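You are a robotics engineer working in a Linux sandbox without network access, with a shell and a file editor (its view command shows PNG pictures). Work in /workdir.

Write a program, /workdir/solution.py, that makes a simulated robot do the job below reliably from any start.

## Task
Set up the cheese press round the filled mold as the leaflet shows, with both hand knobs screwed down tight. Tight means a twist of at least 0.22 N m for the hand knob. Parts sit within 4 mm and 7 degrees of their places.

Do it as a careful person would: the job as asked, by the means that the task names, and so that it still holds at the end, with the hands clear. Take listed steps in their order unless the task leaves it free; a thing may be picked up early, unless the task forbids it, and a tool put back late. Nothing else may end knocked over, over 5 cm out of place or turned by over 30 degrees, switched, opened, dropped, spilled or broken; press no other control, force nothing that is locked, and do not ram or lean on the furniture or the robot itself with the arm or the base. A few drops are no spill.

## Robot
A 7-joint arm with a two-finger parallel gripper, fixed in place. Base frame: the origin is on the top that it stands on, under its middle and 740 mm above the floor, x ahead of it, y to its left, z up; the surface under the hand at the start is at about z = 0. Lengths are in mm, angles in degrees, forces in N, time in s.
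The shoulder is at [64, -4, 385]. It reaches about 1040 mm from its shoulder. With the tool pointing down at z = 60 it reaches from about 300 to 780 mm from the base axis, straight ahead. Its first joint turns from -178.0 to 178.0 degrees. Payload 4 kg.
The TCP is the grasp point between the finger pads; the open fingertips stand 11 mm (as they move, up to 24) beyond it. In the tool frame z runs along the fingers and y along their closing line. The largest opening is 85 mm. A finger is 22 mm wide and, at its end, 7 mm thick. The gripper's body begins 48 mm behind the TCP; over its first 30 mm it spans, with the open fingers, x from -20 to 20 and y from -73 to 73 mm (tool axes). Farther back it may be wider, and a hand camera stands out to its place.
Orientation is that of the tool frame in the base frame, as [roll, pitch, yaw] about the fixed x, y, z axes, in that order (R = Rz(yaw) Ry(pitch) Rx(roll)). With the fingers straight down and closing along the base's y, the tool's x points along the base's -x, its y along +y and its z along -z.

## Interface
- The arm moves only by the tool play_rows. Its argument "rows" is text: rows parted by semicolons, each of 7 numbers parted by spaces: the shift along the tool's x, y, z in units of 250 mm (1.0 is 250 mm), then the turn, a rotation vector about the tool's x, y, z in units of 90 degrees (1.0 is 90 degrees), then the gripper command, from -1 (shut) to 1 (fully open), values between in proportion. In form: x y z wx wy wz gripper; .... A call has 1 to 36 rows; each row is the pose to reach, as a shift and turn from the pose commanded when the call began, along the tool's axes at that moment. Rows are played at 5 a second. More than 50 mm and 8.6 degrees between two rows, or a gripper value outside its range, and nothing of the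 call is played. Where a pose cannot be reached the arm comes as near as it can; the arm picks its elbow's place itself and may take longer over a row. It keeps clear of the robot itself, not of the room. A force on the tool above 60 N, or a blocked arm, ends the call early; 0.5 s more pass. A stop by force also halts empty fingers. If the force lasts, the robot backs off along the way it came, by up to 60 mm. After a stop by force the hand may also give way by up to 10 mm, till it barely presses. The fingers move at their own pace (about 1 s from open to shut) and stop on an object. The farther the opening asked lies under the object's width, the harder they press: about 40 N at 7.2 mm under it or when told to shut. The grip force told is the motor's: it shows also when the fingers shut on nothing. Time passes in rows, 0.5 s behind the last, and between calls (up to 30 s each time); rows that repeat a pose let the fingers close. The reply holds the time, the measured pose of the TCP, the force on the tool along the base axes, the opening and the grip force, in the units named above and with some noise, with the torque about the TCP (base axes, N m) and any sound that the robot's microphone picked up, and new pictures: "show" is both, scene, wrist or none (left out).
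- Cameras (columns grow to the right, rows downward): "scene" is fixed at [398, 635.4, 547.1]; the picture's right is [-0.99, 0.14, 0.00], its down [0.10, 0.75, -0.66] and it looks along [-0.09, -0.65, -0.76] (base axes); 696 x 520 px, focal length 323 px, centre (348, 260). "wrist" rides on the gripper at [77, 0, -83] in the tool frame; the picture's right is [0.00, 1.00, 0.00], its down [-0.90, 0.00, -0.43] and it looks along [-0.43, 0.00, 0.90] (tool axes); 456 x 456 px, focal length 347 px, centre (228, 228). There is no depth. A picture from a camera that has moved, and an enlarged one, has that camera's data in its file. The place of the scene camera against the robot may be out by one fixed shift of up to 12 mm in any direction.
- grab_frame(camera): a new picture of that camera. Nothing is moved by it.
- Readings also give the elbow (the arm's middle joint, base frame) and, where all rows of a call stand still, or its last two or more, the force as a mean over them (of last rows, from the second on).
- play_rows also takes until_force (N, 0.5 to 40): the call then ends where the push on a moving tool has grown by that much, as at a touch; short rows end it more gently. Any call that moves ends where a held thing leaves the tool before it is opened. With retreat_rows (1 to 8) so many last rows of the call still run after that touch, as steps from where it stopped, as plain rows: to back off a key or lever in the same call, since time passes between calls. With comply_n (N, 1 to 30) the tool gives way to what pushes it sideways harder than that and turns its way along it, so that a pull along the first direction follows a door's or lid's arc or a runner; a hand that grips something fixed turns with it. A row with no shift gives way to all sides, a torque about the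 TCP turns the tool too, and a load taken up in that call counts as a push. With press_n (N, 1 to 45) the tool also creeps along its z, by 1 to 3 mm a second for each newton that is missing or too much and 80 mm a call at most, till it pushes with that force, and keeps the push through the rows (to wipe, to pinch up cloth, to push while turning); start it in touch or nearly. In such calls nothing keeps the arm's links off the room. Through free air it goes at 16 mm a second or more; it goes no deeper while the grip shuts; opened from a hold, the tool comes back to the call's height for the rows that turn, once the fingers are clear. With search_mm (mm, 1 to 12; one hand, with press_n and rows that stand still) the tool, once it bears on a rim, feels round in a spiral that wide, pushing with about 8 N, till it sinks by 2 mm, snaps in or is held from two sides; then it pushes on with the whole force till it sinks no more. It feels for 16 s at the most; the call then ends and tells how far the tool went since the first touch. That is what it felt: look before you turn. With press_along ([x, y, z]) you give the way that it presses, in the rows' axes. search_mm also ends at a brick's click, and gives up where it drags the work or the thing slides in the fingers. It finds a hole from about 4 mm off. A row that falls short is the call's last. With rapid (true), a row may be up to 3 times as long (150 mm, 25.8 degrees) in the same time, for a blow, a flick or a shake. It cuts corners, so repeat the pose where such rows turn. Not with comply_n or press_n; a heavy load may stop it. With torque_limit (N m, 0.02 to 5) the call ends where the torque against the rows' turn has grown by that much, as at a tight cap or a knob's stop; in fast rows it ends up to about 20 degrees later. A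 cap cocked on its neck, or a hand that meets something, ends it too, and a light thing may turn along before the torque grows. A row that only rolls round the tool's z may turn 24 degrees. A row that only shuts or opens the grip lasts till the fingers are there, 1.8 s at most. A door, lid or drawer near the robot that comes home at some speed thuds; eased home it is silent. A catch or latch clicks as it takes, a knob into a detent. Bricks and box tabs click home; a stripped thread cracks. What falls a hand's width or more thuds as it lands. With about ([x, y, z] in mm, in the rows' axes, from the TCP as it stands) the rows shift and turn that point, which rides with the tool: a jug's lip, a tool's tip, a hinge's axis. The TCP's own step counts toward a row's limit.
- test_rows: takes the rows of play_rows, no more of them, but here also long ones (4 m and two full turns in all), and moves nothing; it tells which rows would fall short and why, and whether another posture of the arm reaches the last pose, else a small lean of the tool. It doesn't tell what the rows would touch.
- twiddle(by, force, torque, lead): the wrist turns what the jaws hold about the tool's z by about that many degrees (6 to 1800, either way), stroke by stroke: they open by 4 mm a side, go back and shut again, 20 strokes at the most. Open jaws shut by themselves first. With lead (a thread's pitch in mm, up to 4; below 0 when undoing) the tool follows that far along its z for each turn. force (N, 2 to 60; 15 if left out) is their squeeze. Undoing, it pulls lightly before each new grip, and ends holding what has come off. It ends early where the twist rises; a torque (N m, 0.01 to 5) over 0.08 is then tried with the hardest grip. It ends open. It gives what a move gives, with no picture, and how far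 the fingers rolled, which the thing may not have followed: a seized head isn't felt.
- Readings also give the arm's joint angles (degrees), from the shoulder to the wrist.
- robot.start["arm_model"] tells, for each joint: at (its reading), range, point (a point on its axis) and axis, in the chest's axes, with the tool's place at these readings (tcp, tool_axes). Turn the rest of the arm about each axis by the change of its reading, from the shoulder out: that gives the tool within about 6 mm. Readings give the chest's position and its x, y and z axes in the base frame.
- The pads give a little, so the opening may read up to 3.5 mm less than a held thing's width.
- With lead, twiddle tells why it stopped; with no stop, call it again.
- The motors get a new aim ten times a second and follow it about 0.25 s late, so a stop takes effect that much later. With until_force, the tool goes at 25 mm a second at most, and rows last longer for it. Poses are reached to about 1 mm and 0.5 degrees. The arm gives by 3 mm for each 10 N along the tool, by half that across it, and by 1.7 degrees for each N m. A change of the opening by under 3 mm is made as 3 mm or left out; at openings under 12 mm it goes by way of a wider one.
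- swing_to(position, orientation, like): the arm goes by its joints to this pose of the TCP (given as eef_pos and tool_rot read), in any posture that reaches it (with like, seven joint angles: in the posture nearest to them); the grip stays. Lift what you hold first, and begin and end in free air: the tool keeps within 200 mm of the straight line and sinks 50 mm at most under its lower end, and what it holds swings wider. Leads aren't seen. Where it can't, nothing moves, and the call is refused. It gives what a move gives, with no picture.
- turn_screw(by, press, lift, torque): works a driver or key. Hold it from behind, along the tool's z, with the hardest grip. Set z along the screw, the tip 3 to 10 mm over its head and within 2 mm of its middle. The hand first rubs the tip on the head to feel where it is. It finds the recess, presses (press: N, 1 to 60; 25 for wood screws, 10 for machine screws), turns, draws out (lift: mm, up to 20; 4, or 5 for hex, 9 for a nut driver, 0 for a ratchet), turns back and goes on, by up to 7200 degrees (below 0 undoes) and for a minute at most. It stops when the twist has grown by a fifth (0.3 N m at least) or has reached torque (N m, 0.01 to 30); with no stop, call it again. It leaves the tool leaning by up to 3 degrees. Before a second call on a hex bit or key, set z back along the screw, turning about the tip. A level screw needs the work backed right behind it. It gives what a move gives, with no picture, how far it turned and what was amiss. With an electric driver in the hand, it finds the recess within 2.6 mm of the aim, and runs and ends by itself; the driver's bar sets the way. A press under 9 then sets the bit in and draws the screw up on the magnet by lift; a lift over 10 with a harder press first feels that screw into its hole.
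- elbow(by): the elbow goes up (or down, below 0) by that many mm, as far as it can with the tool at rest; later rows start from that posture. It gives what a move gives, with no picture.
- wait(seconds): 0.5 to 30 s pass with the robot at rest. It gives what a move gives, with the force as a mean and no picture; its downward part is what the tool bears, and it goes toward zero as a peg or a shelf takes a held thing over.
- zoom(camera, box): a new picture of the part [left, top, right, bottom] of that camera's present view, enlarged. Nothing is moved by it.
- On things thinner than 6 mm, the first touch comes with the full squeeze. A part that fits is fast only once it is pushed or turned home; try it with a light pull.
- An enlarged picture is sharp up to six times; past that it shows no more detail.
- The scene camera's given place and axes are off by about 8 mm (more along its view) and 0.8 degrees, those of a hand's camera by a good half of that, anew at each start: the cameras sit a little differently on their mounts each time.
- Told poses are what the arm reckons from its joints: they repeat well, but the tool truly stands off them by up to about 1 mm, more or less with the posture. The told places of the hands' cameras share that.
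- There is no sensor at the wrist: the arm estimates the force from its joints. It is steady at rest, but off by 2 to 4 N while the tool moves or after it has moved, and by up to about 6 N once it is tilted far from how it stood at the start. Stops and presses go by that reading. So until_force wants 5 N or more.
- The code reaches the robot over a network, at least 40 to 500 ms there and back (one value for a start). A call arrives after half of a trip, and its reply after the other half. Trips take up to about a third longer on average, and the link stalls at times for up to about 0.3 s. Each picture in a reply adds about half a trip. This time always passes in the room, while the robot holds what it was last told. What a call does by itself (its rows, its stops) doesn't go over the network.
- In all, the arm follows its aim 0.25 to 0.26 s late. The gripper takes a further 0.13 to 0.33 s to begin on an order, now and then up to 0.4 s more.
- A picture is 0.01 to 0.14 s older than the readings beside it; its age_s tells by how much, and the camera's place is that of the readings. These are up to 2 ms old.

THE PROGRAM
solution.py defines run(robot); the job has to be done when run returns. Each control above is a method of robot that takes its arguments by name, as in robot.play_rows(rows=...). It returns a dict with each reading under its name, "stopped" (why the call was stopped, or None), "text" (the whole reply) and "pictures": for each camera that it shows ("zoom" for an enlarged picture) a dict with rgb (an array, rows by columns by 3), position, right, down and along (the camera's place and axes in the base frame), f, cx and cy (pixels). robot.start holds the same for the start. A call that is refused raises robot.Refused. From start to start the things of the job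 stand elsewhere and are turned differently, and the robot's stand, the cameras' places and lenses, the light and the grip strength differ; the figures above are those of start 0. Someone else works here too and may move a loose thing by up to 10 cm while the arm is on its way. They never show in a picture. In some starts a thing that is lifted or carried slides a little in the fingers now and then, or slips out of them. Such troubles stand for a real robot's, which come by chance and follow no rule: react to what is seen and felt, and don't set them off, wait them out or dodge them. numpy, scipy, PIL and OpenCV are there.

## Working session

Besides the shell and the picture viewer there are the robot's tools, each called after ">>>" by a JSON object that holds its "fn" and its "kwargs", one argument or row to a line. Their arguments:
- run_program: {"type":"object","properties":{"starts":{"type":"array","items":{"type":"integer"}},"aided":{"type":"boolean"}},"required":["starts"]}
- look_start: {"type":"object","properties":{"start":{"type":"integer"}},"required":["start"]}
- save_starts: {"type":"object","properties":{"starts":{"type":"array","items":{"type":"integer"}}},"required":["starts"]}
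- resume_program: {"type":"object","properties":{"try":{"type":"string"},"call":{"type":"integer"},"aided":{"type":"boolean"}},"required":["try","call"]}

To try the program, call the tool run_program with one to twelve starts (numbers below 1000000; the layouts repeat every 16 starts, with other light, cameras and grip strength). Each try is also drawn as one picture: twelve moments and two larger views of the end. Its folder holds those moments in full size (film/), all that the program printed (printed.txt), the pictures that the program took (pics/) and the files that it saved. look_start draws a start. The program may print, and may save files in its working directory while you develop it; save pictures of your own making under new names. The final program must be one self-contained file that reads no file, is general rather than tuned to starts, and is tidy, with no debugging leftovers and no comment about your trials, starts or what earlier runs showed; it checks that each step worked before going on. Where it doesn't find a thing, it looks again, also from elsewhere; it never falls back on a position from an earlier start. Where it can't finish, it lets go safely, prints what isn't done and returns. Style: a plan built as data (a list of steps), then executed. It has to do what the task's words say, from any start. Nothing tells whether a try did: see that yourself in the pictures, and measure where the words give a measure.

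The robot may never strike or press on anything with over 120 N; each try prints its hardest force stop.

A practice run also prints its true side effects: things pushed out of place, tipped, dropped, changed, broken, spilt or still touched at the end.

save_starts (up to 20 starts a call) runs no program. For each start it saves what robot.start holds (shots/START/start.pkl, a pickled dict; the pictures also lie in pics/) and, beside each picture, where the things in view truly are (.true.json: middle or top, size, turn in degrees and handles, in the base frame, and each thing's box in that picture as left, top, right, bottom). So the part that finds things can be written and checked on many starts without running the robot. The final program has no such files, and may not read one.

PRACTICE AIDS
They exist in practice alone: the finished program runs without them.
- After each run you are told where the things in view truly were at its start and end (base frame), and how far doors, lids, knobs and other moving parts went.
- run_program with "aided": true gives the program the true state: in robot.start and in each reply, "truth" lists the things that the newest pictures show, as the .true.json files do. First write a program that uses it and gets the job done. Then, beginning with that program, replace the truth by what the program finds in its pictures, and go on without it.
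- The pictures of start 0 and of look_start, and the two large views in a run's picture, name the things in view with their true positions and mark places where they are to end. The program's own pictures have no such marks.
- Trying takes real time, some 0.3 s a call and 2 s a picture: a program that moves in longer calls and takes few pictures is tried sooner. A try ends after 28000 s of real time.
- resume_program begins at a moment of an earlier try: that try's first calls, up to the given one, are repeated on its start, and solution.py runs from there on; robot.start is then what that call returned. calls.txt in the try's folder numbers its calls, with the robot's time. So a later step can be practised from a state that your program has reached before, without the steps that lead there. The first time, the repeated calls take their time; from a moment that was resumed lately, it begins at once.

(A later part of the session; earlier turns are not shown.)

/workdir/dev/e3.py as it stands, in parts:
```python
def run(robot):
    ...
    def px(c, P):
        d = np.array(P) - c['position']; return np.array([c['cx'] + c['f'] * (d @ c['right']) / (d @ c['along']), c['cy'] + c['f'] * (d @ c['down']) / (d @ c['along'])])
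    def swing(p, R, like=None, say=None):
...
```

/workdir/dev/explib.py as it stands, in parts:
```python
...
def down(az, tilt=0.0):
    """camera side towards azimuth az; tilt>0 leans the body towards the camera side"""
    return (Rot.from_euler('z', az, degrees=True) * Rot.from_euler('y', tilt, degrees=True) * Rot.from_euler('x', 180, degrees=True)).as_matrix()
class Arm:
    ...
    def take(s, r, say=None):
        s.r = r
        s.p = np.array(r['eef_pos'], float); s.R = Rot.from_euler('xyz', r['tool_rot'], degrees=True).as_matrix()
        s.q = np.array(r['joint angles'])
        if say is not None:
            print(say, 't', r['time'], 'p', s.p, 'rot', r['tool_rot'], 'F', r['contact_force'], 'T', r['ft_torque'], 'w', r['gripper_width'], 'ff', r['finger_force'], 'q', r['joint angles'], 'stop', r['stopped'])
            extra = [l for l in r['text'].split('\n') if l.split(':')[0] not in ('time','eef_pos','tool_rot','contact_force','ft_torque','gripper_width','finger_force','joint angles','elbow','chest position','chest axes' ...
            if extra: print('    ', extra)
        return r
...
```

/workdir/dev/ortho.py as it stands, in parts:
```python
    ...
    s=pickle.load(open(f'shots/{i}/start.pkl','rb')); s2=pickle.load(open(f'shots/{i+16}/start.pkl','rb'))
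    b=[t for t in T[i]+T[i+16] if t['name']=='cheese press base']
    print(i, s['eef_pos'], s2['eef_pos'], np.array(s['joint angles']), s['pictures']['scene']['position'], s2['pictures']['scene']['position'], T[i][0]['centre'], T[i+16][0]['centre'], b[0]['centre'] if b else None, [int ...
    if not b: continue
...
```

View /tmp/a.png

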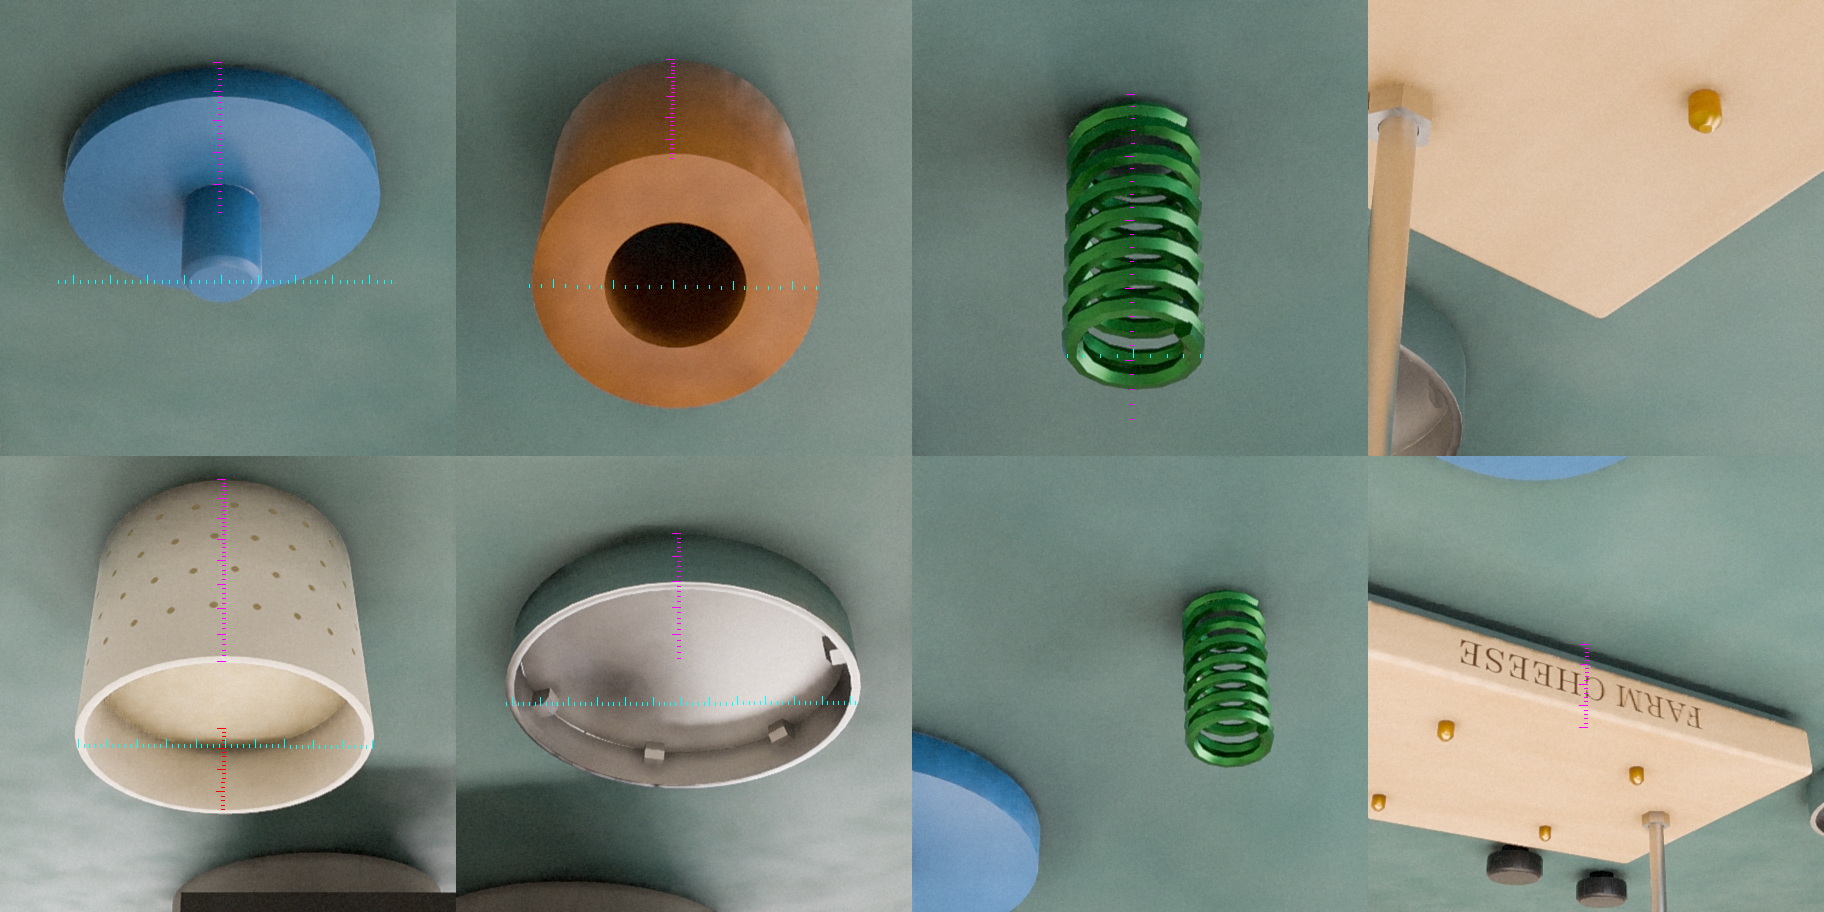

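```bash
mkdir -p /workdir/dev/src; cd /workdir/dev/src; cat > a_head.py <<'EOF'
"""Sets up the cheese press round the filled mold and screws both hand knobs tight.

The hand camera is calibrated on the press, the table is surveyed, and the steps of
PLAN are carried out in the leaflet's order. Lengths are in mm and angles in degrees;
a pose is a 4 x 4 matrix in the robot's base frame.
"""
from dataclasses import dataclass

import cv2
import numpy as np
from scipy.spatial.transform import Rotation


class Setback(Exception):
    """Something went otherwise than meant; the step may be tried again."""


# ---------------------------------------------------------------- poses

UP = np.array([0.0, 0.0, 1.0])


def unit(v):
    return v / np.maximum(np.linalg.norm(v, axis=-1, keepdims=True), 1e-9)


def wrap(angle):
    return (angle + 180.0) % 360.0 - 180.0


def vec(x=0.0, y=0.0, z=0.0):
    return np.stack(np.broadcast_arrays(x, y, z), -1).astype(float)


def shift(offset):
    offset = np.asarray(offset, float)
    pose = np.tile(np.eye(4), offset.shape[:-1] + (1, 1))
    pose[..., :3, 3] = offset
    return pose


def turn(rotation_vector):
    v = np.asarray(rotation_vector, float)
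    pose = shift(np.zeros(v.shape))
    matrices = Rotation.from_rotvec(v.reshape(-1, 3), degrees=True).as_matrix()
    pose[..., :3, :3] = matrices.reshape(v.shape + (3,))
    return pose


def nudge(six):
    return shift(six[:3]) @ turn(six[3:])


def inverse(pose):
    return np.linalg.inv(pose)


def origin(pose):
    return pose[..., :3, 3]


def apply(pose, points):
    return points @ np.swapaxes(pose[..., :3, :3], -1, -2) + origin(pose)[..., None, :]


def rotation_vector(pose):
    return Rotation.from_matrix(pose[..., :3, :3]).as_rotvec(degrees=True)


def bearing(v):
    return np.degrees(np.arctan2(v[..., 1], v[..., 0]))


def angle_between(a, b):
    return np.degrees(np.arccos(np.clip((unit(a) * unit(b)).sum(-1), -1.0, 1.0)))


def righting(axis):
    """The least turn that sets an axis upright."""
    return turn(unit(np.cross(axis, UP)) * angle_between(axis, UP))


def grid(*ranges):
    return [g.ravel() for g in np.meshgrid(*ranges, indexing="ij")]


def span(half, step):
    return np.arange(-round(half / step), round(half / step) + 1) * float(step)


def corners(xs, ys, zs):
    return vec(*grid(xs, ys, zs))


FINGERS_DOWN = turn([180.0, 0.0, 0.0])


def stance(heading, lean=0.0):
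    """Fingers down, the camera on the side of heading, the wrist leant towards it."""
    return turn(vec(z=heading)) @ turn(vec(y=lean)) @ FINGERS_DOWN


EOF
cat > b_things.py <<'EOF'
# ---------------------------------------------------------------- the things

@dataclass(frozen=True)
class Kind:
    """A thing's shape in its own frame: z up, the origin under its middle."""
    name: str
    colour: str
    height: float
    radius: float               # of a round body; half the width of a long one
    body: tuple                 # the heights between which the main body lies
    half_length: float = 0.0    # of a long body
    circles: tuple = ()         # further edges seen from above: (x, z, radius)
    grip_width: float = 0.0
    grip_floor: float = 0.0     # the fingertips stay above this height
    grip_offset: float = 0.0    # from the axis to the wall, for things held by their wall


ROD_OFFSET, ROD_RADIUS, ROD_TOP, BOARD_TOP = 90.0, 4.0, 217.0, 32.0
PIN_OFFSET, PIN_RADIUS, PIN_TOP = 47.2, 3.5, 42.0

BOARD = Kind("press base", "wood", BOARD_TOP, 85.0, (9.4, 30.6), half_length=125.0)
PAN = Kind("whey pan", "steel", 20.0, 62.5, (20.0, 20.0), circles=((0, 20.0, 60.0),),
           grip_width=3.0, grip_floor=5.5, grip_offset=60.8)
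MOLD = Kind("filled mold", "cream", 78.0, 50.5, (0.0, 78.0), circles=((0, 78.0, 47.0),),
            grip_width=4.5, grip_floor=57.0, grip_offset=48.2)
FOLLOWER = Kind("follower", "blue", 38.0, 45.0, (0.0, 12.0), circles=((0, 38.0, 9.0),),
                grip_width=22.0, grip_floor=14.5)
PUSHER = Kind("pusher block", "brown", 46.0, 24.0, (0.0, 46.0), circles=((0, 46.0, 11.8),),
              grip_width=48.0, grip_floor=20.0)
BAR = Kind("pressure bar", "brown", 18.0, 18.0, (0.0, 18.0), half_length=110.0,
           circles=((-ROD_OFFSET, 18.0, 5.0), (ROD_OFFSET, 18.0, 5.0)),
           grip_width=36.0, grip_floor=2.5)
SPRING = Kind("spring", "green", 34.0, 8.5, (0.0, 34.0), grip_width=17.0, grip_floor=12.0)
COLLAR = Kind("thrust collar", "white", 11.0, 14.0, (0.0, 11.0), circles=((0, 11.0, 4.7),),
              grip_width=28.0, grip_floor=2.0)
KNOB = Kind("hand knob", "black", 23.0, 20.0, (8.0, 21.5), circles=((0, 23.0, 18.0),),
            grip_width=40.5, grip_floor=6.0)

LEAFLET_WIDTH, LEAFLET_DEPTH, LEAFLET_HEIGHT, LEAFLET_LEAN = 420.0, 195.0, 266.0, 27.0


@dataclass(eq=False)
class Thing:
    kind: Kind
    pose: np.ndarray
    score: float = 0.0

    @property
    def middle(self):
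        return apply(self.pose, vec(z=[self.kind.height / 2]))[0]


@dataclass
class Edges:
    """Sample points on a shape's edges, as seen from one eye point."""
    points: np.ndarray
    tangents: np.ndarray
    seen: np.ndarray
    outer: np.ndarray           # on the silhouette


def join(pieces):
    columns = [[np.broadcast_to(p[0], p[0].shape), np.broadcast_to(p[1], p[0].shape),
                np.broadcast_to(p[2], len(p[0])), np.broadcast_to(p[3], len(p[0]))]
               for p in pieces]
    return Edges(*(np.concatenate(column) for column in zip(*columns)))


def spokes(count):
    angles = np.arange(count) * 2 * np.pi / count
    return vec(np.cos(angles), np.sin(angles))


def circle_edge(eye, x, z, radius):
    out = spokes(16 if radius < 8 else 32)
    return out * radius + [x, 0, z], np.cross(UP, out), eye[2] > z, False


def flank_edges(eye, x, radius, low, high):
    """The two lines along which an upright cylinder's side turns out of sight."""
    distance = np.hypot(eye[0] - x, eye[1])
    angles, heights = grid(np.array([-1, 1]) * np.arccos(min(radius / distance, 1.0))
                           + np.arctan2(eye[1], eye[0] - x), np.linspace(low, high, 10)[1:-1])
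    points = vec(x + radius * np.cos(angles), radius * np.sin(angles), heights)
    return points, UP, (high - low) * (distance - radius) > 0.02 * eye @ eye * radius / 50 / 10


def drum_edges(kind, eye):
    low, high = kind.body
    out = spokes(48)
    side = out @ eye > kind.radius
    if low == high:
        return [(out * kind.radius + [0, 0, high], np.cross(UP, out), True, True)]
    pieces = [(out * kind.radius + [0, 0, z], np.cross(UP, out), side | cap, side != cap)
              for z, cap in ((low, eye[2] < low), (high, eye[2] > high))]
    return pieces + [flank_edges(eye, 0.0, kind.radius, low, high) + (True,)]


def box_edges(kind, eye):
    low, high = kind.body
    pieces = []
    for out in spokes(4):
        along = np.cross(UP, out)
        depth, length = (np.abs(v[:2]) @ [kind.half_length, kind.radius] for v in (out, along))
        line = out * depth + np.linspace(4 - length, length - 4, 8 + int(length / 6))[:, None] * along
        side = out @ eye > depth
        for z, cap in ((low, eye[2] < low), (high, eye[2] > high)):
            pieces.append((line + [0, 0, z], along, side | cap, side != cap))
    return pieces


def outline(kind):
    """The function that gives a thing's edges for an eye point in the thing's frame."""
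    def edges(eye):
        body = box_edges(kind, eye) if kind.half_length else drum_edges(kind, eye)
        return join(body + [circle_edge(eye, *circle) for circle in kind.circles])
    return edges


def press_outline(bare_from):
    """The board's silhouette and the rods' ends, which are bare above the given heights."""
    def edges(eye):
        pieces = [(p, t, seen & outer, outer) for p, t, seen, outer in box_edges(BOARD, eye)]
        for x, low in bare_from.items():
            low = min(max(low, ROD_TOP - 32), ROD_TOP - 4)
            pieces.append(circle_edge(eye, x, ROD_TOP, 3.0))
            pieces.append(flank_edges(eye, x, ROD_RADIUS, low, ROD_TOP - 3) + (False,))
        return join(pieces)
    return edges


def hull_points(kind):
    """Points whose convex hull holds the thing."""
    if kind.half_length:
        return corners([-kind.half_length, kind.half_length], [-kind.radius, kind.radius],
                       [0, kind.height])
    ring = spokes(16) * kind.radius
    top = ring * (0.25 if kind is FOLLOWER else 1.0) + [0, 0, kind.height]
    return np.concatenate([ring, ring + [0, 0, kind.body[1]], top])


EOF
python3 - <<'EOF'
import re
p='/workdir/dev/src/b_things.py'; s=open(p).read()
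s=s.replace("    return points, UP, (high - low) * (distance - radius) > 0.02 * eye @ eye * radius / 50 / 10\n","    return points, UP, distance - radius > 0.15 * abs(eye[2] - high)\n")
s=s.replace("[[np.broadcast_to(p[0], p[0].shape), np.b","[[p[0], np.b")
open(p,'w').write(s)
EOF
cat > c_vision.py <<'EOF'
# ---------------------------------------------------------------- seeing

# Ranges of log(red / green), log(blue / green) and log(green), each less the table's.
COLOURS = {
    "table": ((-0.16, 0.11), (-0.11, 0.11), (-9.0, 9.0)),
    "wood": ((0.24, 0.62), (-0.45, -0.01), (0.0, 9.0)),
    "steel": ((0.11, 0.52), (-0.22, 0.22), (-0.9, 9.0)),
    "cream": ((0.12, 0.46), (-0.38, 0.2), (-0.1, 9.0)),
    "white": ((0.11, 0.40), (-0.08, 0.2), (-0.05, 9.0)),
    "black": ((0.10, 0.55), (-0.25, 0.25), (-9.0, -0.15)),
    "blue": ((-9.0, 0.10), (0.17, 9.0), (-9.0, 9.0)),
    "green": ((-9.0, 0.05), (-9.0, -0.15), (-9.0, 9.0)),
    "brown": ((0.48, 9.0), (-9.0, -0.15), (-9.0, 0.2)),
}


def camera_pose(picture):
    pose = shift(picture["position"])
    axes = np.stack([picture["right"], picture["down"], picture["along"]], 1)
    pose[:3, :3] = Rotation.from_matrix(axes).as_matrix()
    return pose


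def sample(image, pixels, outside=0.0):
    flat = np.asarray(pixels, np.float32).reshape(-1, pixels.shape[-2], 2)
    values = cv2.remap(image, flat, None, cv2.INTER_LINEAR, borderValue=outside)
    return values.reshape(pixels.shape[:-1] + image.shape[2:])


class View:
    """A picture with its camera, its colours and the pixels that known things cover."""

    def __init__(self, picture, mount=np.eye(4)):
        self.camera = camera_pose(picture) @ mount
        self.focal = picture["f"]
        self.centre = np.array([picture["cx"], picture["cy"]]) - 0.5
        self.rgb = cv2.GaussianBlur(picture["rgb"].astype(np.float32), (0, 0), 0.8)
        red, green, blue = np.log(self.rgb + 4).transpose(2, 0, 1)
        tone = np.stack([red - green, blue - green, green], -1)
        table = (np.abs(tone[..., 0] + 0.22) < 0.15) & (np.abs(tone[..., 1] + 0.14) < 0.14)
        usual = np.float32([-0.18, -0.15, 4.65])
        self.tone = tone - (np.median(tone[table], 0) if table.mean() > 0.02 else usual)
        self.clear = np.ones(green.shape, np.float32)
        self.clear[:3] = self.clear[-3:] = self.clear[:, :3] = self.clear[:, -3:] = 0
        self.maps = {}

    @property
    def eye(self):
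        return origin(self.camera)

    def project(self, points, camera=None):
        camera = self.camera if camera is None else camera
        local = (points - origin(camera)) @ camera[:3, :3]
        return local[..., :2] / np.maximum(local[..., 2:], 1.0) * self.focal + self.centre

    def on_plane(self, pixel, height):
        ray = self.camera[:3, :3] @ np.append((pixel - self.centre) / self.focal, 1.0)
        return self.eye + ray * (height - self.eye[2]) / min(ray[2], -1e-3)

    def scale(self, point):
        """Pixels to the millimetre at a point."""
        return self.focal / max((point - self.eye) @ self.camera[:3, 2], 30.0)

    def cover(self, points, margin=3):
        """Leaves out the pixels in the hull of some points."""
        points = points[(points - self.eye) @ self.camera[:3, 2] > 10]
        if len(points) > 2:
            hull = cv2.convexHull(np.round(self.project(points)).astype(np.int32))
            cv2.fillConvexPoly(self.clear, hull, 0)
            cv2.polylines(self.clear, [hull], True, 0, 2 * margin)

    def colour(self, name):
        """How well each pixel has a colour, from 0 to 1."""
        if name not in self.maps:
            low, high = np.float32(COLOURS[name]).T
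            depth = np.minimum(self.tone - low, high - self.tone) / np.float32([0.06, 0.06, 0.2])
            self.maps[name] = np.clip(depth.min(-1) + 0.5, 0, 1)
            if name == "green":
                self.maps[name] = filled_blobs(self.maps[name])
        return self.maps[name]

    def chart(self, image, frame, xs, ys):
        """A map of the picture laid on a frame's x-y plane; not-a-number where it is unseen."""
        pixels = self.project(apply(frame, vec(*np.meshgrid(xs, ys))))
        return np.where(sample(self.clear, pixels) > 0.5, sample(image, pixels), np.nan)


def filled_blobs(image):
    """Closes the gaps between a spring's coils."""
    mask = cv2.morphologyEx(np.uint8(image > 0.5), cv2.MORPH_CLOSE, np.ones((5, 5), np.uint8))
    filled = np.zeros(image.shape, np.float32)
    for contour in cv2.findContours(mask, cv2.RETR_EXTERNAL, cv2.CHAIN_APPROX_SIMPLE)[0]:
        cv2.fillConvexPoly(filled, cv2.convexHull(contour), 1.0)
    return cv2.GaussianBlur(filled, (0, 0), 0.8)


def trace(view, edges_of, pose, camera=None):
    """A shape's edges with their pixels and their outward normals in a picture."""
    camera = view.camera if camera is None else camera
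    edges = edges_of(origin(inverse(pose) @ camera))
    pixels = view.project(apply(pose, edges.points), camera)
    ahead = view.project(apply(pose, edges.points + 0.1 * edges.tangents), camera)
    normals = unit(ahead - pixels)[:, ::-1] * [1, -1]
    inward = ((pixels - pixels[edges.outer].mean(0)) * normals).sum(1) < 0
    return edges, pixels, np.where(inward[:, None], -normals, normals)


def scan(view, kind, poses, offsets, band, on_table):
    """The best of some poses, each tried at all offsets, by the colours at its silhouette."""
    own, table = view.colour(kind.colour), view.colour("table")
    best = Thing(kind, poses[0], -1.0)
    for pose in poses:
        edges, _, normals = trace(view, outline(kind), pose)
        pixels = view.project(apply(pose, edges.points[edges.outer]) + offsets[:, None])
        step = normals[edges.outer] * max(1.5, band * view.scale(origin(pose)))
        inner, outer = pixels - step, pixels + step
        beyond = 1 - sample(own, outer)
        if on_table:
            beyond = np.maximum(0.6 * beyond, sample(table, outer))
        seen = sample(view.clear, inner) * sample(view.clear, outer)
        least = (0.6 if on_table else 0.25) * seen.shape[1]
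        scores = (seen * sample(own, inner) * beyond).sum(1) / np.maximum(seen.sum(1), least)
        ranks = scores - 1e-4 * np.linalg.norm(offsets, axis=1)
        k = np.argmax(ranks)
        if ranks[k] > best.score:
            best = Thing(kind, shift(offsets[k]) @ pose, ranks[k])
    return best


def nearest_edges(image, pixels, normals, reach):
    """How far along each normal the plainest edge lies, and how strong it is."""
    steps = span(reach + 1, 0.5)
    line = pixels[:, None] + steps[:, None] * normals[:, None]
    sideways = (normals[:, ::-1] * [1, -1])[:, None]
    profile = sum(sample(image, line + s * sideways) for s in (-1.2, 0, 1.2)) / 3
    profile = profile.reshape(len(pixels), len(steps), -1)
    slope = np.linalg.norm(profile[:, 2:] - profile[:, :-2], axis=2)
    before, here, after = slope[:, :-2], slope[:, 1:-1], slope[:, 2:]
    steps = steps[2:-2]
    peaks = here * ((here >= before) & (here >= after))
    pick = np.arange(len(pixels)), np.argmax(peaks * np.exp(-(steps / reach) ** 2), 1)
    curve = np.minimum((before - 2 * here + after)[pick], -1e-6)
    return steps[pick[1]] + np.clip((before - after)[pick] / curve, -1, 1) / 4, peaks[pick]


def fit(views, edges_of, pose, frame, spread, reaches, mount_spread=(0,) * 6, by_colour=None):
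    """Draws a shape's edges onto those of the pictures.

    The pose may shift and turn in the given frame, and the camera on its mount, each by about
    its spread. Gives the pose, the mount's correction and the share of the edges that agree.
    """
    spread = np.array([*spread, *mount_spread], float)
    free = np.flatnonzero(spread)
    images = [v.rgb if by_colour is None else 100 * v.colour(by_colour) for v in views]
    relative = inverse(frame) @ pose

    def traces(x):
        moved = frame @ nudge(x[:6]) @ relative
        return [trace(v, edges_of, moved, v.camera @ nudge(x[6:])) for v in views]

    x = np.zeros(12)
    for reach in reaches:
        now = traces(x)
        found = [nearest_edges(image, *t[1:], reach) for image, t in zip(images, now)]
        gaps, strengths = np.concatenate(found, 1)
        seen = np.concatenate([t[0].seen * sample(v.clear, t[1]) for v, t in zip(views, now)])
        weights = seen * np.clip((strengths - 2.5) / 8, 0, 1)
        slopes = np.stack([np.concatenate([((m[1] - t[1]) * t[2]).sum(1) / 0.01 for m, t in
                                           zip(traces(x + 0.01 * np.eye(12)[k]), now)])
                           for k in free], 1)
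        step, width = np.zeros(len(free)), max(reach / 3, 0.6)
        for _ in range(8):
            trust = weights / (1 + ((gaps - slopes @ step) / width) ** 2) ** 2 / width ** 2
            step = np.linalg.solve(slopes.T @ (trust[:, None] * slopes) + np.diag(spread[free] ** -2),
                                   slopes.T @ (trust * gaps) - x[free] / spread[free] ** 2)
        x[free] += step
    agree = (weights > 0.2) & (np.abs(gaps - slopes @ step) < 1.2)
    share = agree.sum() / max((seen > 0.5).sum(), 20)
    return frame @ nudge(x[:6]) @ relative, nudge(x[6:]), share


def fit_thing(view, thing, frame, spread, reach):
    """A thing's pose to a fraction of a pixel; reach is how far off it may be."""
    pixels = max(reach * view.scale(thing.middle), 2.5)
    pose, _, share = fit([view], outline(thing.kind), thing.pose, frame, spread,
                         np.geomspace(pixels, 2.0, 5),
                         by_colour="green" if thing.kind is SPRING else None)
    return Thing(thing.kind, pose, share)


def match_on_table(view, kind, place, radius):
    """The likeliest pose of a thing that stands on the table within a radius of a place."""
    coarse = min(6.0, kind.radius / 3)
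    headings = np.arange(0, 180, 6.0) if kind.half_length else np.zeros(1)
    poses = shift([place[0], place[1], 0]) @ turn(vec(z=headings))
    rough = scan(view, kind, poses, vec(*grid(*[span(radius, coarse)] * 2)), coarse, True)
    poses = rough.pose @ turn(vec(z=span(4.5, 1.5) if kind.half_length else np.zeros(1)))
    return scan(view, kind, poses, vec(*grid(*[span(7.5, 1.5)] * 2)), 2.2, True)


def sightings(view, kind, least=0.6):
    """All things of a kind that a picture shows on the table, the plainest first."""
    mask = np.uint8(view.colour(kind.colour) * view.clear > 0.5)
    mask = cv2.morphologyEx(mask, cv2.MORPH_CLOSE, np.ones((3, 3), np.uint8))
    _, _, stats, centres = cv2.connectedComponentsWithStats(mask)
    size = max(kind.half_length, kind.radius)
    found = []
    for area, centre in zip(stats[1:, cv2.CC_STAT_AREA], centres[1:]):
        place = view.on_plane(centre, sum(kind.body) / 2)
        slant = unit(view.eye - place)[2]
        share = area / view.scale(place) ** 2 / (np.pi * size * kind.radius) / slant
        if 0.25 < share < 12 and slant > 0.3 and np.hypot(*place[:2]) < 1200:
            found.append(match_on_table(view, kind, place, 0.5 * size + 10 * min(share, 6)))
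    return sorted((t for t in found if t.score > least), key=lambda t: -t.score)


def lug_heading(view, pan):
    """The heading of one of the six lugs in the pan, from where its floor is not smooth."""
    angles = np.radians(np.arange(0, 360, 1.5))
    ring = vec(np.cos(angles), np.sin(angles))
    pixels = view.project(origin(pan.pose) + np.stack([ring * r + [0, 0, z] for r, z in
                                                       ((53, 4), (54.5, 6), (56, 8), (57.5, 9))]))
    shade = sample(np.ascontiguousarray(view.tone[..., 2]), pixels)
    rough = np.abs(2 * shade - np.roll(shade, 4, 1) - np.roll(shade, -4, 1))
    seen = sample(view.clear, pixels)
    seen = seen * np.roll(seen, 4, 1) * np.roll(seen, -4, 1)
    rough = np.minimum(rough, 0.3)
    rough = (rough - (rough * seen).sum() / max(seen.sum(), 1)) * seen
    return np.degrees(np.angle((rough * np.exp(6j * angles)).sum())) / 6


def table_charts(views, frame, xs, ys, colour):
    """For each cell of the table, the most that any picture shows of a colour there."""
    return np.fmax.reduce([v.chart(v.colour(colour), frame, xs, ys) for v in views])


def find_wall(views, board):
    """How far the table is seen to go on behind the board."""
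    xs, ys = span(600, 10), np.arange(0, 800, 5.0)
    rows = (table_charts(views, board, xs, ys, "table") > 0.7).sum(1) > 8
    return ys[rows].max() if rows.any() else 0.0


def find_leaflet(views, board):
    """The frame at the middle of the leaflet's foot: paper behind it, table before and beside."""
    cell, half = 5.0, LEAFLET_WIDTH / 2
    xs, ys = span(900, cell), span(700, cell)
    paper, table = (np.nan_to_num(table_charts(views, board, xs, ys, colour))
                    for colour in ("white", "table"))
    paper = np.float32(paper * (1 - table))
    x, y = np.meshgrid(span(260, cell), span(80, cell))
    best = 0.0, None
    for heading in span(15, 1.5):
        u, v = apply(turn([0, 0, -heading]), vec(x, y))[..., :2].transpose(2, 0, 1)
        strips = ((paper, (np.abs(u) < half) & (v > 0) & (v < 15)),
                  (table, (np.abs(u) < half) & (v < 0) & (v > -15)),
                  (table, (np.abs(np.abs(u) - half - 15) < 15) & (np.abs(v) < 15)))
        score = np.prod([cv2.filter2D(np.float32(image), -1, np.float32(strip / strip.sum()))
                         for image, strip in strips], 0)
        row, column = np.unravel_index(np.argmax(score), score.shape)
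        if score[row, column] > best[0]:
            best = score[row, column], board @ nudge([xs[column], ys[row], 0, 0, 0, heading])
    return best


EOF
cd ..; cat > t_vis.py <<'EOF'
import sys, pickle, json, time
exec(''.join(open(f'/workdir/dev/src/{n}.py').read() for n in ('a_head','b_things','c_vision')))
np.set_printoptions(precision=1, suppress=True, linewidth=200)
NM={'whey pan':PAN,'filled cheese mold':MOLD,'follower':FOLLOWER,'pusher block':PUSHER,'pressure bar':BAR,'press spring':SPRING,'thrust collar':COLLAR,'hand knob':KNOB,'cheese press base':BOARD}
for i in range(32):
    s=pickle.load(open(f'/workdir/shots/{i}/start.pkl','rb'))
    T=sum([json.load(open(f'/workdir/shots/{j}/pics/000_{c}.true.json'))['things'] for j in (i%16,i%16+16) for c in ('scene','wrist')],[])
    b=[t for t in T if t['name']=='cheese press base'][0]
    t0=time.time(); v=View(s['pictures']['scene']); f=sightings(v,BOARD,0.3)
    print(i,[(origin(t.pose)[:2]-b['centre'][:2],round((bearing(t.pose[:3,0])-b['yaw']+90)%180-90,1),round(float(t.score),2)) for t in f],round(time.time()-t0,1))
EOF
python3 t_vis.py | sed 's/array//g; s/np.float64//g'
```

```text
0 [(([-1.6,  6. ]), (-1.5), 0.5)] 0.9
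1 [(([ 5.2, -1.1]), (0.0), 0.58)] 0.8
2 [(([ 9. , 47.2]), (0.0), 0.65), (([-404.5, -428.2]), (-90.0), 0.39), (([205.3, 590.7]), (-1.5), 0.31)] 0.9
3 [(([-12.3,  -4.5]), (0.0), 0.58)] 0.6
4 [(([-2. ,  5.8]), (0.0), 0.57), (([-815.1,  -52.6]), (-90.0), 0.41)] 0.8
5 [(([11.1,  8.6]), (0.0), 0.51)] 0.5
6 [(([28.1, 49.3]), (-1.5), 0.43)] 0.5
7 [(([0.9, 7.9]), (0.0), 0.58), (([-462.7, -374. ]), (-90.0), 0.32), (([-462.3, -374.1]), (-90.0), 0.32)] 0.7
8 [(([ 3.4, -7.9]), (0.0), 0.56)] 0.8
9 [(([-2.7, -2.3]), (0.0), 0.53), (([ 277.1, -764.3]), (0.0), 0.33)] 1.4
10 [(([ 5., 10.]), (0.0), 0.58)] 0.8
11 [(([  1.8, -23.2]), (0.0), 0.54)] 1.0
12 [(([-20.2, -13.1]), (0.0), 0.57)] 1.2
13 [(([-4. ,  8.6]), (0.0), 0.58)] 1.5
14 [(([  0.8, -18.7]), (0.0), 0.39)] 0.6
15 [(([  3.4, -16. ]), (0.0), 0.57), (([ 300.5, -795.5]), (0.0), 0.39)] 1.6
16 [(([-5. , -1.5]), (0.0), 0.7)] 1.1
17 [(([1.7, 2.3]), (0.0), 0.63)] 0.8
18 [(([ 0.2, 10.3]), (0.0), 0.37)] 1.1
19 [(([  4.7, -17. ]), (0.0), 0.55)] 0.8
20 [(([-4. , -2.3]), (-1.5), 0.62), (([-729.1, 1001.5]), (-31.5), 0.31)] 1.0
21 [(([10.4, 17.3]), (0.0), 0.64)] 1.2
22 [(([ 0.2, 43.1]), (0.0), 0.46)] 0.5
23 [(([-2. ,  6.3]), (0.0), 0.54)] 0.5
24 [(([-20.3,  -6.2]), (0.0), 0.58)] 1.0
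25 [(([  3.2, -19.5]), (0.0), 0.62)] 0.9
26 [(([-8.1,  3.1]), (0.0), 0.59)] 0.6
27 [(([12.8, 20.5]), (0.0), 0.62)] 0.8
28 [(([-2.2,  6.8]), (1.5), 0.53)] 0.8
29 [(([ 8.1, 14.1]), (0.0), 0.65)] 0.4
30 [(([-0.4, -9. ]), (0.0), 0.43), (([ 537.7, -574.7]), (0.0), 0.35)] 0.8
31 [(([ 9.4, -3.2]), (0.0), 0.64)] 1.1
```

```bash
cd /workdir/dev/src; sed -i 's/"wood": .*/"wood": ((0.24, 0.70), (-0.6, -0.01), (-0.6, 9.0)),/' c_vision.py; cat > d_arm.py <<'EOF'
# ---------------------------------------------------------------- the arm

WIDE = 85.0                     # the largest opening
FINGER_HALF_WIDTH = 11.0
MOST_ROWS, ROW_TURN = 36, 7.5
MOST_SWIVEL = 135.0             # of the camera's side away from straight out
PLATE = (vec(10.0, 40.0, 87.0), vec(106.0, 172.0, 15.0))    # the stand: middle, half sizes
POSTS = ((0.0, 0.0, 80.0, 0.0, 80.0), (60.0, 0.0, 50.0, 100.0, 430.0),
         (-55.0, 172.0, 30.0, 100.0, 1200.0))               # x, y, radius, bottom, top


def fingertip(opening):
    """How far the fingertips stand beyond the TCP."""
    return np.interp(opening, [0, 20, 40, 60, 72, 85], [24.0, 24.2, 22.6, 18.9, 15.8, 11.0])


def hand_balls(opening):
    """Balls (x, y, z, radius) in the tool frame that fill the gripper, camera and wrist."""
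    half, tip = opening / 2, fingertip(opening)
    finger = [(x, half + 3.5, tip - 3.5, 3.5) for x in (-7.5, 0, 7.5)]
    finger += [(x, half + 7, tip - z, 7) for x in (-5, 5) for z in (12, 22, 32)]
    finger += [(x, y, z, 14) for x in (-7, 7) for y, z in
               ((half + 14, tip - 48), (half / 2 + 37, tip - 70), (half / 4 + 49, tip - 92))]
    finger += [(0, 20, -70, 22), (55, 25, -175, 25)]
    body = [(0, 0, z, 44) for z in (-112, -140, -170, -205, -240, -275, -310)]
    body += [(80, 0, -101, 25), (50, 0, -118, 13), (-42, 0, -97, 25)]
    return np.concatenate([finger, np.array(finger) * [1, -1, 1, 1], body])


def finger_hulls(opening):
    """Point sets in the tool frame whose hulls hide what lies behind the fingers."""
    half, tip = opening / 2, fingertip(opening)
    finger = np.concatenate([corners([-11, 11], [half, half + 7], [tip]),
                             corners([-11, 11], [half, half + 14], [tip - 7, tip - 40])])
    links = np.concatenate([corners([-19, 19], [half, half + 30], [tip - 36]),
                            corners([-20, 20], [0, 73], [-50, -70])])
    return [hull * [1, side, 1] for hull in (finger, links) for side in (-1, 1)]


def thing_balls(kind):
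    """Balls in a thing's frame that mark its outer edges."""
    if kind.half_length:
        points = corners(np.linspace(-1, 1, 13) * (kind.half_length - 9), [-9, 9], [9])
        return np.column_stack([points, np.full(len(points), 9.0)])
    ring = spokes(int(8 + kind.radius / 2.5)) * (kind.radius - 5)
    points = np.concatenate([ring + [0, 0, z] for z in (5, kind.body[1] - 5)])
    return np.column_stack([points, np.full(len(points), 5.0)])


def moved_balls(pose, balls):
    points = apply(pose, balls[:, :3])
    return np.concatenate([points, np.broadcast_to(balls[:, 3:], points.shape[:-1] + (1,))], -1)


class Arm:
    """Moves the robot and keeps its latest readings."""

    def __init__(self, robot):
        self.robot = robot
        self.opening = WIDE
        self.read(robot.start)
        model = robot.start["arm_model"]
        joints = np.array(model["point"]) + robot.start["chest position"]
        self.shoulder = vec(*joints[0, :2], joints[1, 2])
        self.upper_arm, self.forearm = np.linalg.norm(joints[[3, 5]] - joints[[1, 3]], axis=1)
        self.hand_length = np.linalg.norm(np.subtract(model["tcp"], model["point"][5]))
        self.told_mount = inverse(self.pose) @ camera_pose(robot.start["pictures"]["wrist"])

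    def read(self, reply):
        self.pose = shift(reply["eef_pos"])
        self.pose[:3, :3] = Rotation.from_euler("xyz", reply["tool_rot"], degrees=True).as_matrix()
        self.width = reply["gripper_width"]
        self.joints = reply["joint angles"]
        self.force = np.array(reply["contact_force"])
        return reply

    def elbow_and_wrist(self, poses):
        wrist = origin(poses) - self.hand_length * poses[..., :3, 2]
        distance = np.linalg.norm(wrist - self.shoulder, axis=-1, keepdims=True)
        out = unit(wrist - self.shoulder)
        along = (self.upper_arm ** 2 - self.forearm ** 2 + distance ** 2) / (2 * distance)
        rise = np.sqrt(np.maximum(self.upper_arm ** 2 - along ** 2, 0))
        return self.shoulder + along * out + rise * unit(UP - out * out[..., 2:]), wrist

    def reaches(self, poses, spare=0.0):
        """Whether the arm gets to poses with its elbow up, with some millimetres to spare."""
        elbow, wrist = self.elbow_and_wrist(poses)
        out = wrist - self.shoulder
        distance = np.linalg.norm(out, axis=-1)
        return ((distance > 252 + spare) & (distance < self.upper_arm + self.forearm - 2 - spare)
                & (np.hypot(out[..., 0], out[..., 1]) > 140) & (np.abs(bearing(out)) < 115)
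                & (angle_between(wrist - elbow, poses[..., :3, 2]) < 112))

    def forearm_balls(self, poses):
        elbow, wrist = self.elbow_and_wrist(poses)
        points = wrist[..., None, :] + np.linspace(0.1, 0.9, 9)[:, None] * (elbow - wrist)[..., None, :]
        return np.concatenate([points, np.full(points.shape[:-1] + (1,), 42.0)], -1)

    def polar(self, pose):
        """Radius, bearing, height, swivel and the lean's two parts: routes are straight in these."""
        out = origin(pose) - self.shoulder
        upright = righting(-pose[:3, 2])
        swivel = wrap(bearing((upright @ pose)[:3, 0]) - bearing(out))
        lean = turn(vec(z=-bearing(out)))[:3, :3] @ -rotation_vector(upright)
        return np.array([np.hypot(*out[:2]), bearing(out), pose[2, 3], swivel, *lean[:2]])

    def polar_now(self):
        """As polar, with the swivel counted the way that the last joint is wound."""
        now = self.polar(self.pose)
        wound = self.joints[6] + self.joints[4] * np.cos(np.radians(self.joints[5]))
        now[3] = wound + wrap(now[3] - wound)
        return now

    def from_polar(self, p):
        return (shift(self.shoulder * [1, 1, 0]) @ turn(vec(z=p[..., 1])) @ shift(vec(p[..., 0], 0, p[..., 2]))
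                @ turn(vec(p[..., 4], p[..., 5])) @ stance(p[..., 3]))

    def rows(self, poses):
        steps = inverse(self.pose) @ np.asarray(poses)
        grip = np.full((len(steps), 1), 2 * self.opening / WIDE - 1)
        numbers = np.hstack([origin(steps) / 250, rotation_vector(steps) / 90, grip])
        return "; ".join(" ".join(f"{n:.5f}" for n in row) for row in numbers)

    def can_follow(self, poses):
        picks = np.unique(np.linspace(0, len(poses) - 1, MOST_ROWS).round().astype(int))
        return "every row is in reach" in self.robot.test_rows(rows=self.rows(poses[picks]))["text"]

    def play(self, poses, **options):
        """One call. Gives whether it ran to its end."""
        return not self.read(self.robot.play_rows(rows=self.rows(poses), **options))["stopped"]

    def follow(self, poses, pace):
        """Goes through closely spaced poses, at most pace mm a row, easing in, out and round corners."""
        poses = np.concatenate([[self.pose], poses])
        while True:
            rows, rest = paced(poses, pace)
            if not self.play(rows) or np.linalg.norm(origin(self.pose) - origin(rows[-1])) > 6:
                return False
            if not len(rest):
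                return True
            poses = np.concatenate([[self.pose], rest])

    def line(self, goal, pace=30.0):
        return self.follow(goal[None], pace)

    def settle(self, goal, within=0.35):
        """Takes out what error a move has left."""
        for _ in range(3):
            error = inverse(self.pose) @ goal
            if np.linalg.norm(origin(error)) < within and np.linalg.norm(rotation_vector(error)) < 0.3:
                return
            if not self.line(goal):
                return

    def feel(self, goal, force, pace=5.0, **options):
        """Goes straight towards a pose till it touches something. Gives whether it got there."""
        count = int(np.clip(np.ceil(np.linalg.norm(origin(goal) - origin(self.pose)) / pace), 1, MOST_ROWS))
        return self.play(blend(self.pose, goal, np.arange(1, count + 1) / count), until_force=force, **options)

    def grip(self, opening):
        self.opening = float(np.clip(opening, 0, WIDE))
        self.play([self.pose] * 2)


def blend(first, second, shares):
    """Poses on the straight way between two poses."""
    step = inverse(first) @ second
    shares = np.asarray(shares)[..., None]
    turns = rotation_vector(step)
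    return first @ shift(shares * origin(step)) @ turn(shares * turns)


def paced(poses, pace):
    """One call's rows along a way, and the poses of the way that are left after them."""
    steps = inverse(poses[:-1]) @ poses[1:]
    moves = np.diff(origin(poses), axis=0)
    lengths = np.linalg.norm(moves, axis=1)
    effort = np.maximum(lengths / pace, np.linalg.norm(rotation_vector(steps), axis=1) / ROW_TURN) + 1e-6
    bends = angle_between(moves[:-1], moves[1:]) * (np.minimum(lengths[:-1], lengths[1:]) > 1)
    ends = np.concatenate([[0], np.cumsum(np.column_stack([effort, np.append(bends / 75, 0)]))])
    total = min(ends[-1], MOST_ROWS - 4)
    count = int(np.ceil(total)) + (2 if total > 0.5 else 0)
    speeds = np.minimum(1, 0.4 * np.minimum(np.arange(count) + 1, count - np.arange(count)))
    marks = np.interp(np.cumsum(speeds) / speeds.sum() * total, ends, np.arange(len(ends)) // 2
                      + np.arange(len(ends)) % 2)
    index = np.minimum(marks.astype(int), len(steps) - 1)
    rows = blend(poses[index], poses[index + 1], marks - index)
    return np.concatenate([rows, rows[-1:]]), poses[index[-1] + 1:] if total < ends[-1] else poses[:0]


EOF
cat > e_room.py <<'EOF'
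# ---------------------------------------------------------------- the room

def box_distance(points, middle, half):
    beyond = np.abs(points - middle) - half
    return np.linalg.norm(np.maximum(beyond, 0), axis=-1) + np.minimum(beyond.max(-1), 0)


def post_distance(points, x, y, radius, low, high):
    side = np.hypot(points[..., 0] - x, points[..., 1] - y) - radius
    end = np.abs(points[..., 2] - (low + high) / 2) - (high - low) / 2
    return np.hypot(np.maximum(side, 0), np.maximum(end, 0)) + np.minimum(np.maximum(side, end), 0)


def thing_distance(points, thing):
    kind, local = thing.kind, apply(inverse(thing.pose), points)
    if kind.half_length:
        return box_distance(local, vec(z=kind.height / 2), vec(kind.half_length, kind.radius, kind.height / 2))
    if kind is FOLLOWER:
        return np.minimum(post_distance(local, 0, 0, kind.radius, *kind.body),
                          post_distance(local, 0, 0, kind.grip_width / 2, 0, kind.height))
    return post_distance(local, 0, 0, kind.radius, 0, kind.height)


def stand_distance(points):
    return np.min([box_distance(points, *PLATE)] + [post_distance(points, *p) for p in POSTS], 0)


class Room:
    """What is known of the table: where things are, and what the arm must keep clear of."""

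    def __init__(self):
        self.board = None       # x along the rods, y towards the wall
        self.leaflet = None     # at the middle of its foot, y towards its back
        self.wall = None        # its distance behind the board's middle
        self.loose = []
        self.fitted = []

    def distance(self, points, but=()):
        """From each point to the nearest thing other than the table."""
        shape, points = points.shape[:-1], points.reshape(-1, 3)
        nearest = stand_distance(points)
        if self.board is not None:
            local = apply(inverse(self.board), points)
            posts = [(x, 0, ROD_RADIUS + 1, 0, ROD_TOP) for x in (-ROD_OFFSET, ROD_OFFSET)]
            nearest = np.min([nearest] + [post_distance(local, *p) for p in posts], 0)
            if self.wall is not None:
                nearest = np.minimum(nearest, self.wall - local[:, 1])
        if self.leaflet is not None:
            local = apply(inverse(self.leaflet), points)
            half = vec(LEAFLET_WIDTH, LEAFLET_DEPTH, LEAFLET_HEIGHT) / 2
            face = local @ turn([-LEAFLET_LEAN, 0, 0])[:3, 1]
            nearest = np.minimum(nearest, np.maximum(box_distance(local, half * [0, 1, 1], half + 4), -face - 4))
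        low = points[:, 2] < ROD_TOP + 90
        for thing in self.things():
            if thing not in but:
                near = low & (np.abs(points[:, :2] - thing.middle[:2]).max(1) < 260)
                nearest[near] = np.minimum(nearest[near], thing_distance(points[near], thing))
        return nearest.reshape(shape)

    def clearance(self, balls, but=()):
        return (self.distance(balls[..., :3], but) - balls[..., 3]).min(-1)

    def things(self):
        return self.loose + self.fitted + ([] if self.board is None else [Thing(BOARD, self.board)])

    def stand_hulls(self):
        hulls = [PLATE[0] + PLATE[1] * corners(*[[-1, 1]] * 3)]
        for x, y, radius, low, high in POSTS:
            hulls.append(np.concatenate([spokes(12) * radius + [x, y, z] for z in np.linspace(low, high, 12)]))
        return hulls

    def rod_hulls(self):
        return [apply(self.board, np.concatenate([spokes(8) * 5.5 + [x, 0, z] for z in (BOARD_TOP, ROD_TOP)]))
                for x in (-ROD_OFFSET, ROD_OFFSET)]

    def backdrop_hulls(self):
        hulls = []
        if self.leaflet is not None:
            lean = LEAFLET_HEIGHT * np.tan(np.radians(LEAFLET_LEAN))
            side = vec(0, [0, lean, LEAFLET_DEPTH], [0, LEAFLET_HEIGHT, 0])
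            hulls.append(apply(self.leaflet, np.concatenate([side + [s * LEAFLET_WIDTH / 2, 0, 0] for s in (-1, 1)])))
        return hulls

    def press_hulls(self):
        things = self.fitted + [Thing(BOARD, self.board)]
        return self.rod_hulls() + [apply(t.pose, hull_points(t.kind)) for t in things]

    def rods_bare_from(self):
        """For each rod, the height above which nothing sits on it."""
        bare = {}
        for x in (-ROD_OFFSET, ROD_OFFSET):
            tops = [t.pose[2, 3] + t.kind.height + 0.8 * t.kind.radius for t in self.fitted
                    if np.hypot(*(t.middle - apply(self.board, vec([x]))[0])[:2]) < 10]
            if max(tops, default=0) < ROD_TOP + 10:
                bare[x] = max(tops, default=0)
        return bare


def routes(arm, room, goal, balls, margin, floor=0.0):
    """Ways to a pose for the given balls in the tool frame: up, across above everything, and down."""
    start, end = arm.polar_now(), arm.polar(goal)
    level = max(start[2], end[2])
    first, last = (np.array([np.clip(p[0], 380, 560), p[1], level, np.clip(p[3], -90, 90), *p[4:]])
                   for p in (start, end))
    upright = [1, 1, 1, 1, 0, 0]
    for vias in ([], [last], [first], [first, last], [first * upright, last * upright]):
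        stops = [start, *vias, end]
        way = np.concatenate([[start]] + [
            np.linspace(a, b, 2 + int(np.max(np.abs(b - a) / [18, 1100 / max(a[0], b[0]), 60, 7, 3, 3])))[1:]
            for a, b in zip(stops, stops[1:])])
        heights = np.arange(min(start[2], end[2]), 470, 12.0)
        trials = np.repeat(way[:, None], len(heights), 1)
        trials[..., 2] = heights
        poses = arm.from_polar(trials)
        body = moved_balls(poses, balls)
        blocked = ((room.clearance(body) < margin) | ((body[..., 2] - body[..., 3]).min(-1) < floor)
                   | (room.clearance(arm.forearm_balls(poses)) < 6) & arm.reaches(poses))
        need = np.where(blocked, heights + 12, heights[0]).max(1)
        need[[0, -1]] = np.maximum(need[[0, -1]], [start[2], end[2]])
        gone = np.append(0, np.cumsum(np.linalg.norm(np.diff(origin(poses[:, 0]), axis=0), axis=1) + 2))
        way[:, 2] = (need - 1.2 * np.abs(gone[:, None] - gone)).max(1)
        poses = np.concatenate([arm.from_polar(way), [goal]])
        if need.max() < heights[-1] and arm.reaches(poses[1:]).all():
            yield poses


EOF
```

```text
(no output)
```

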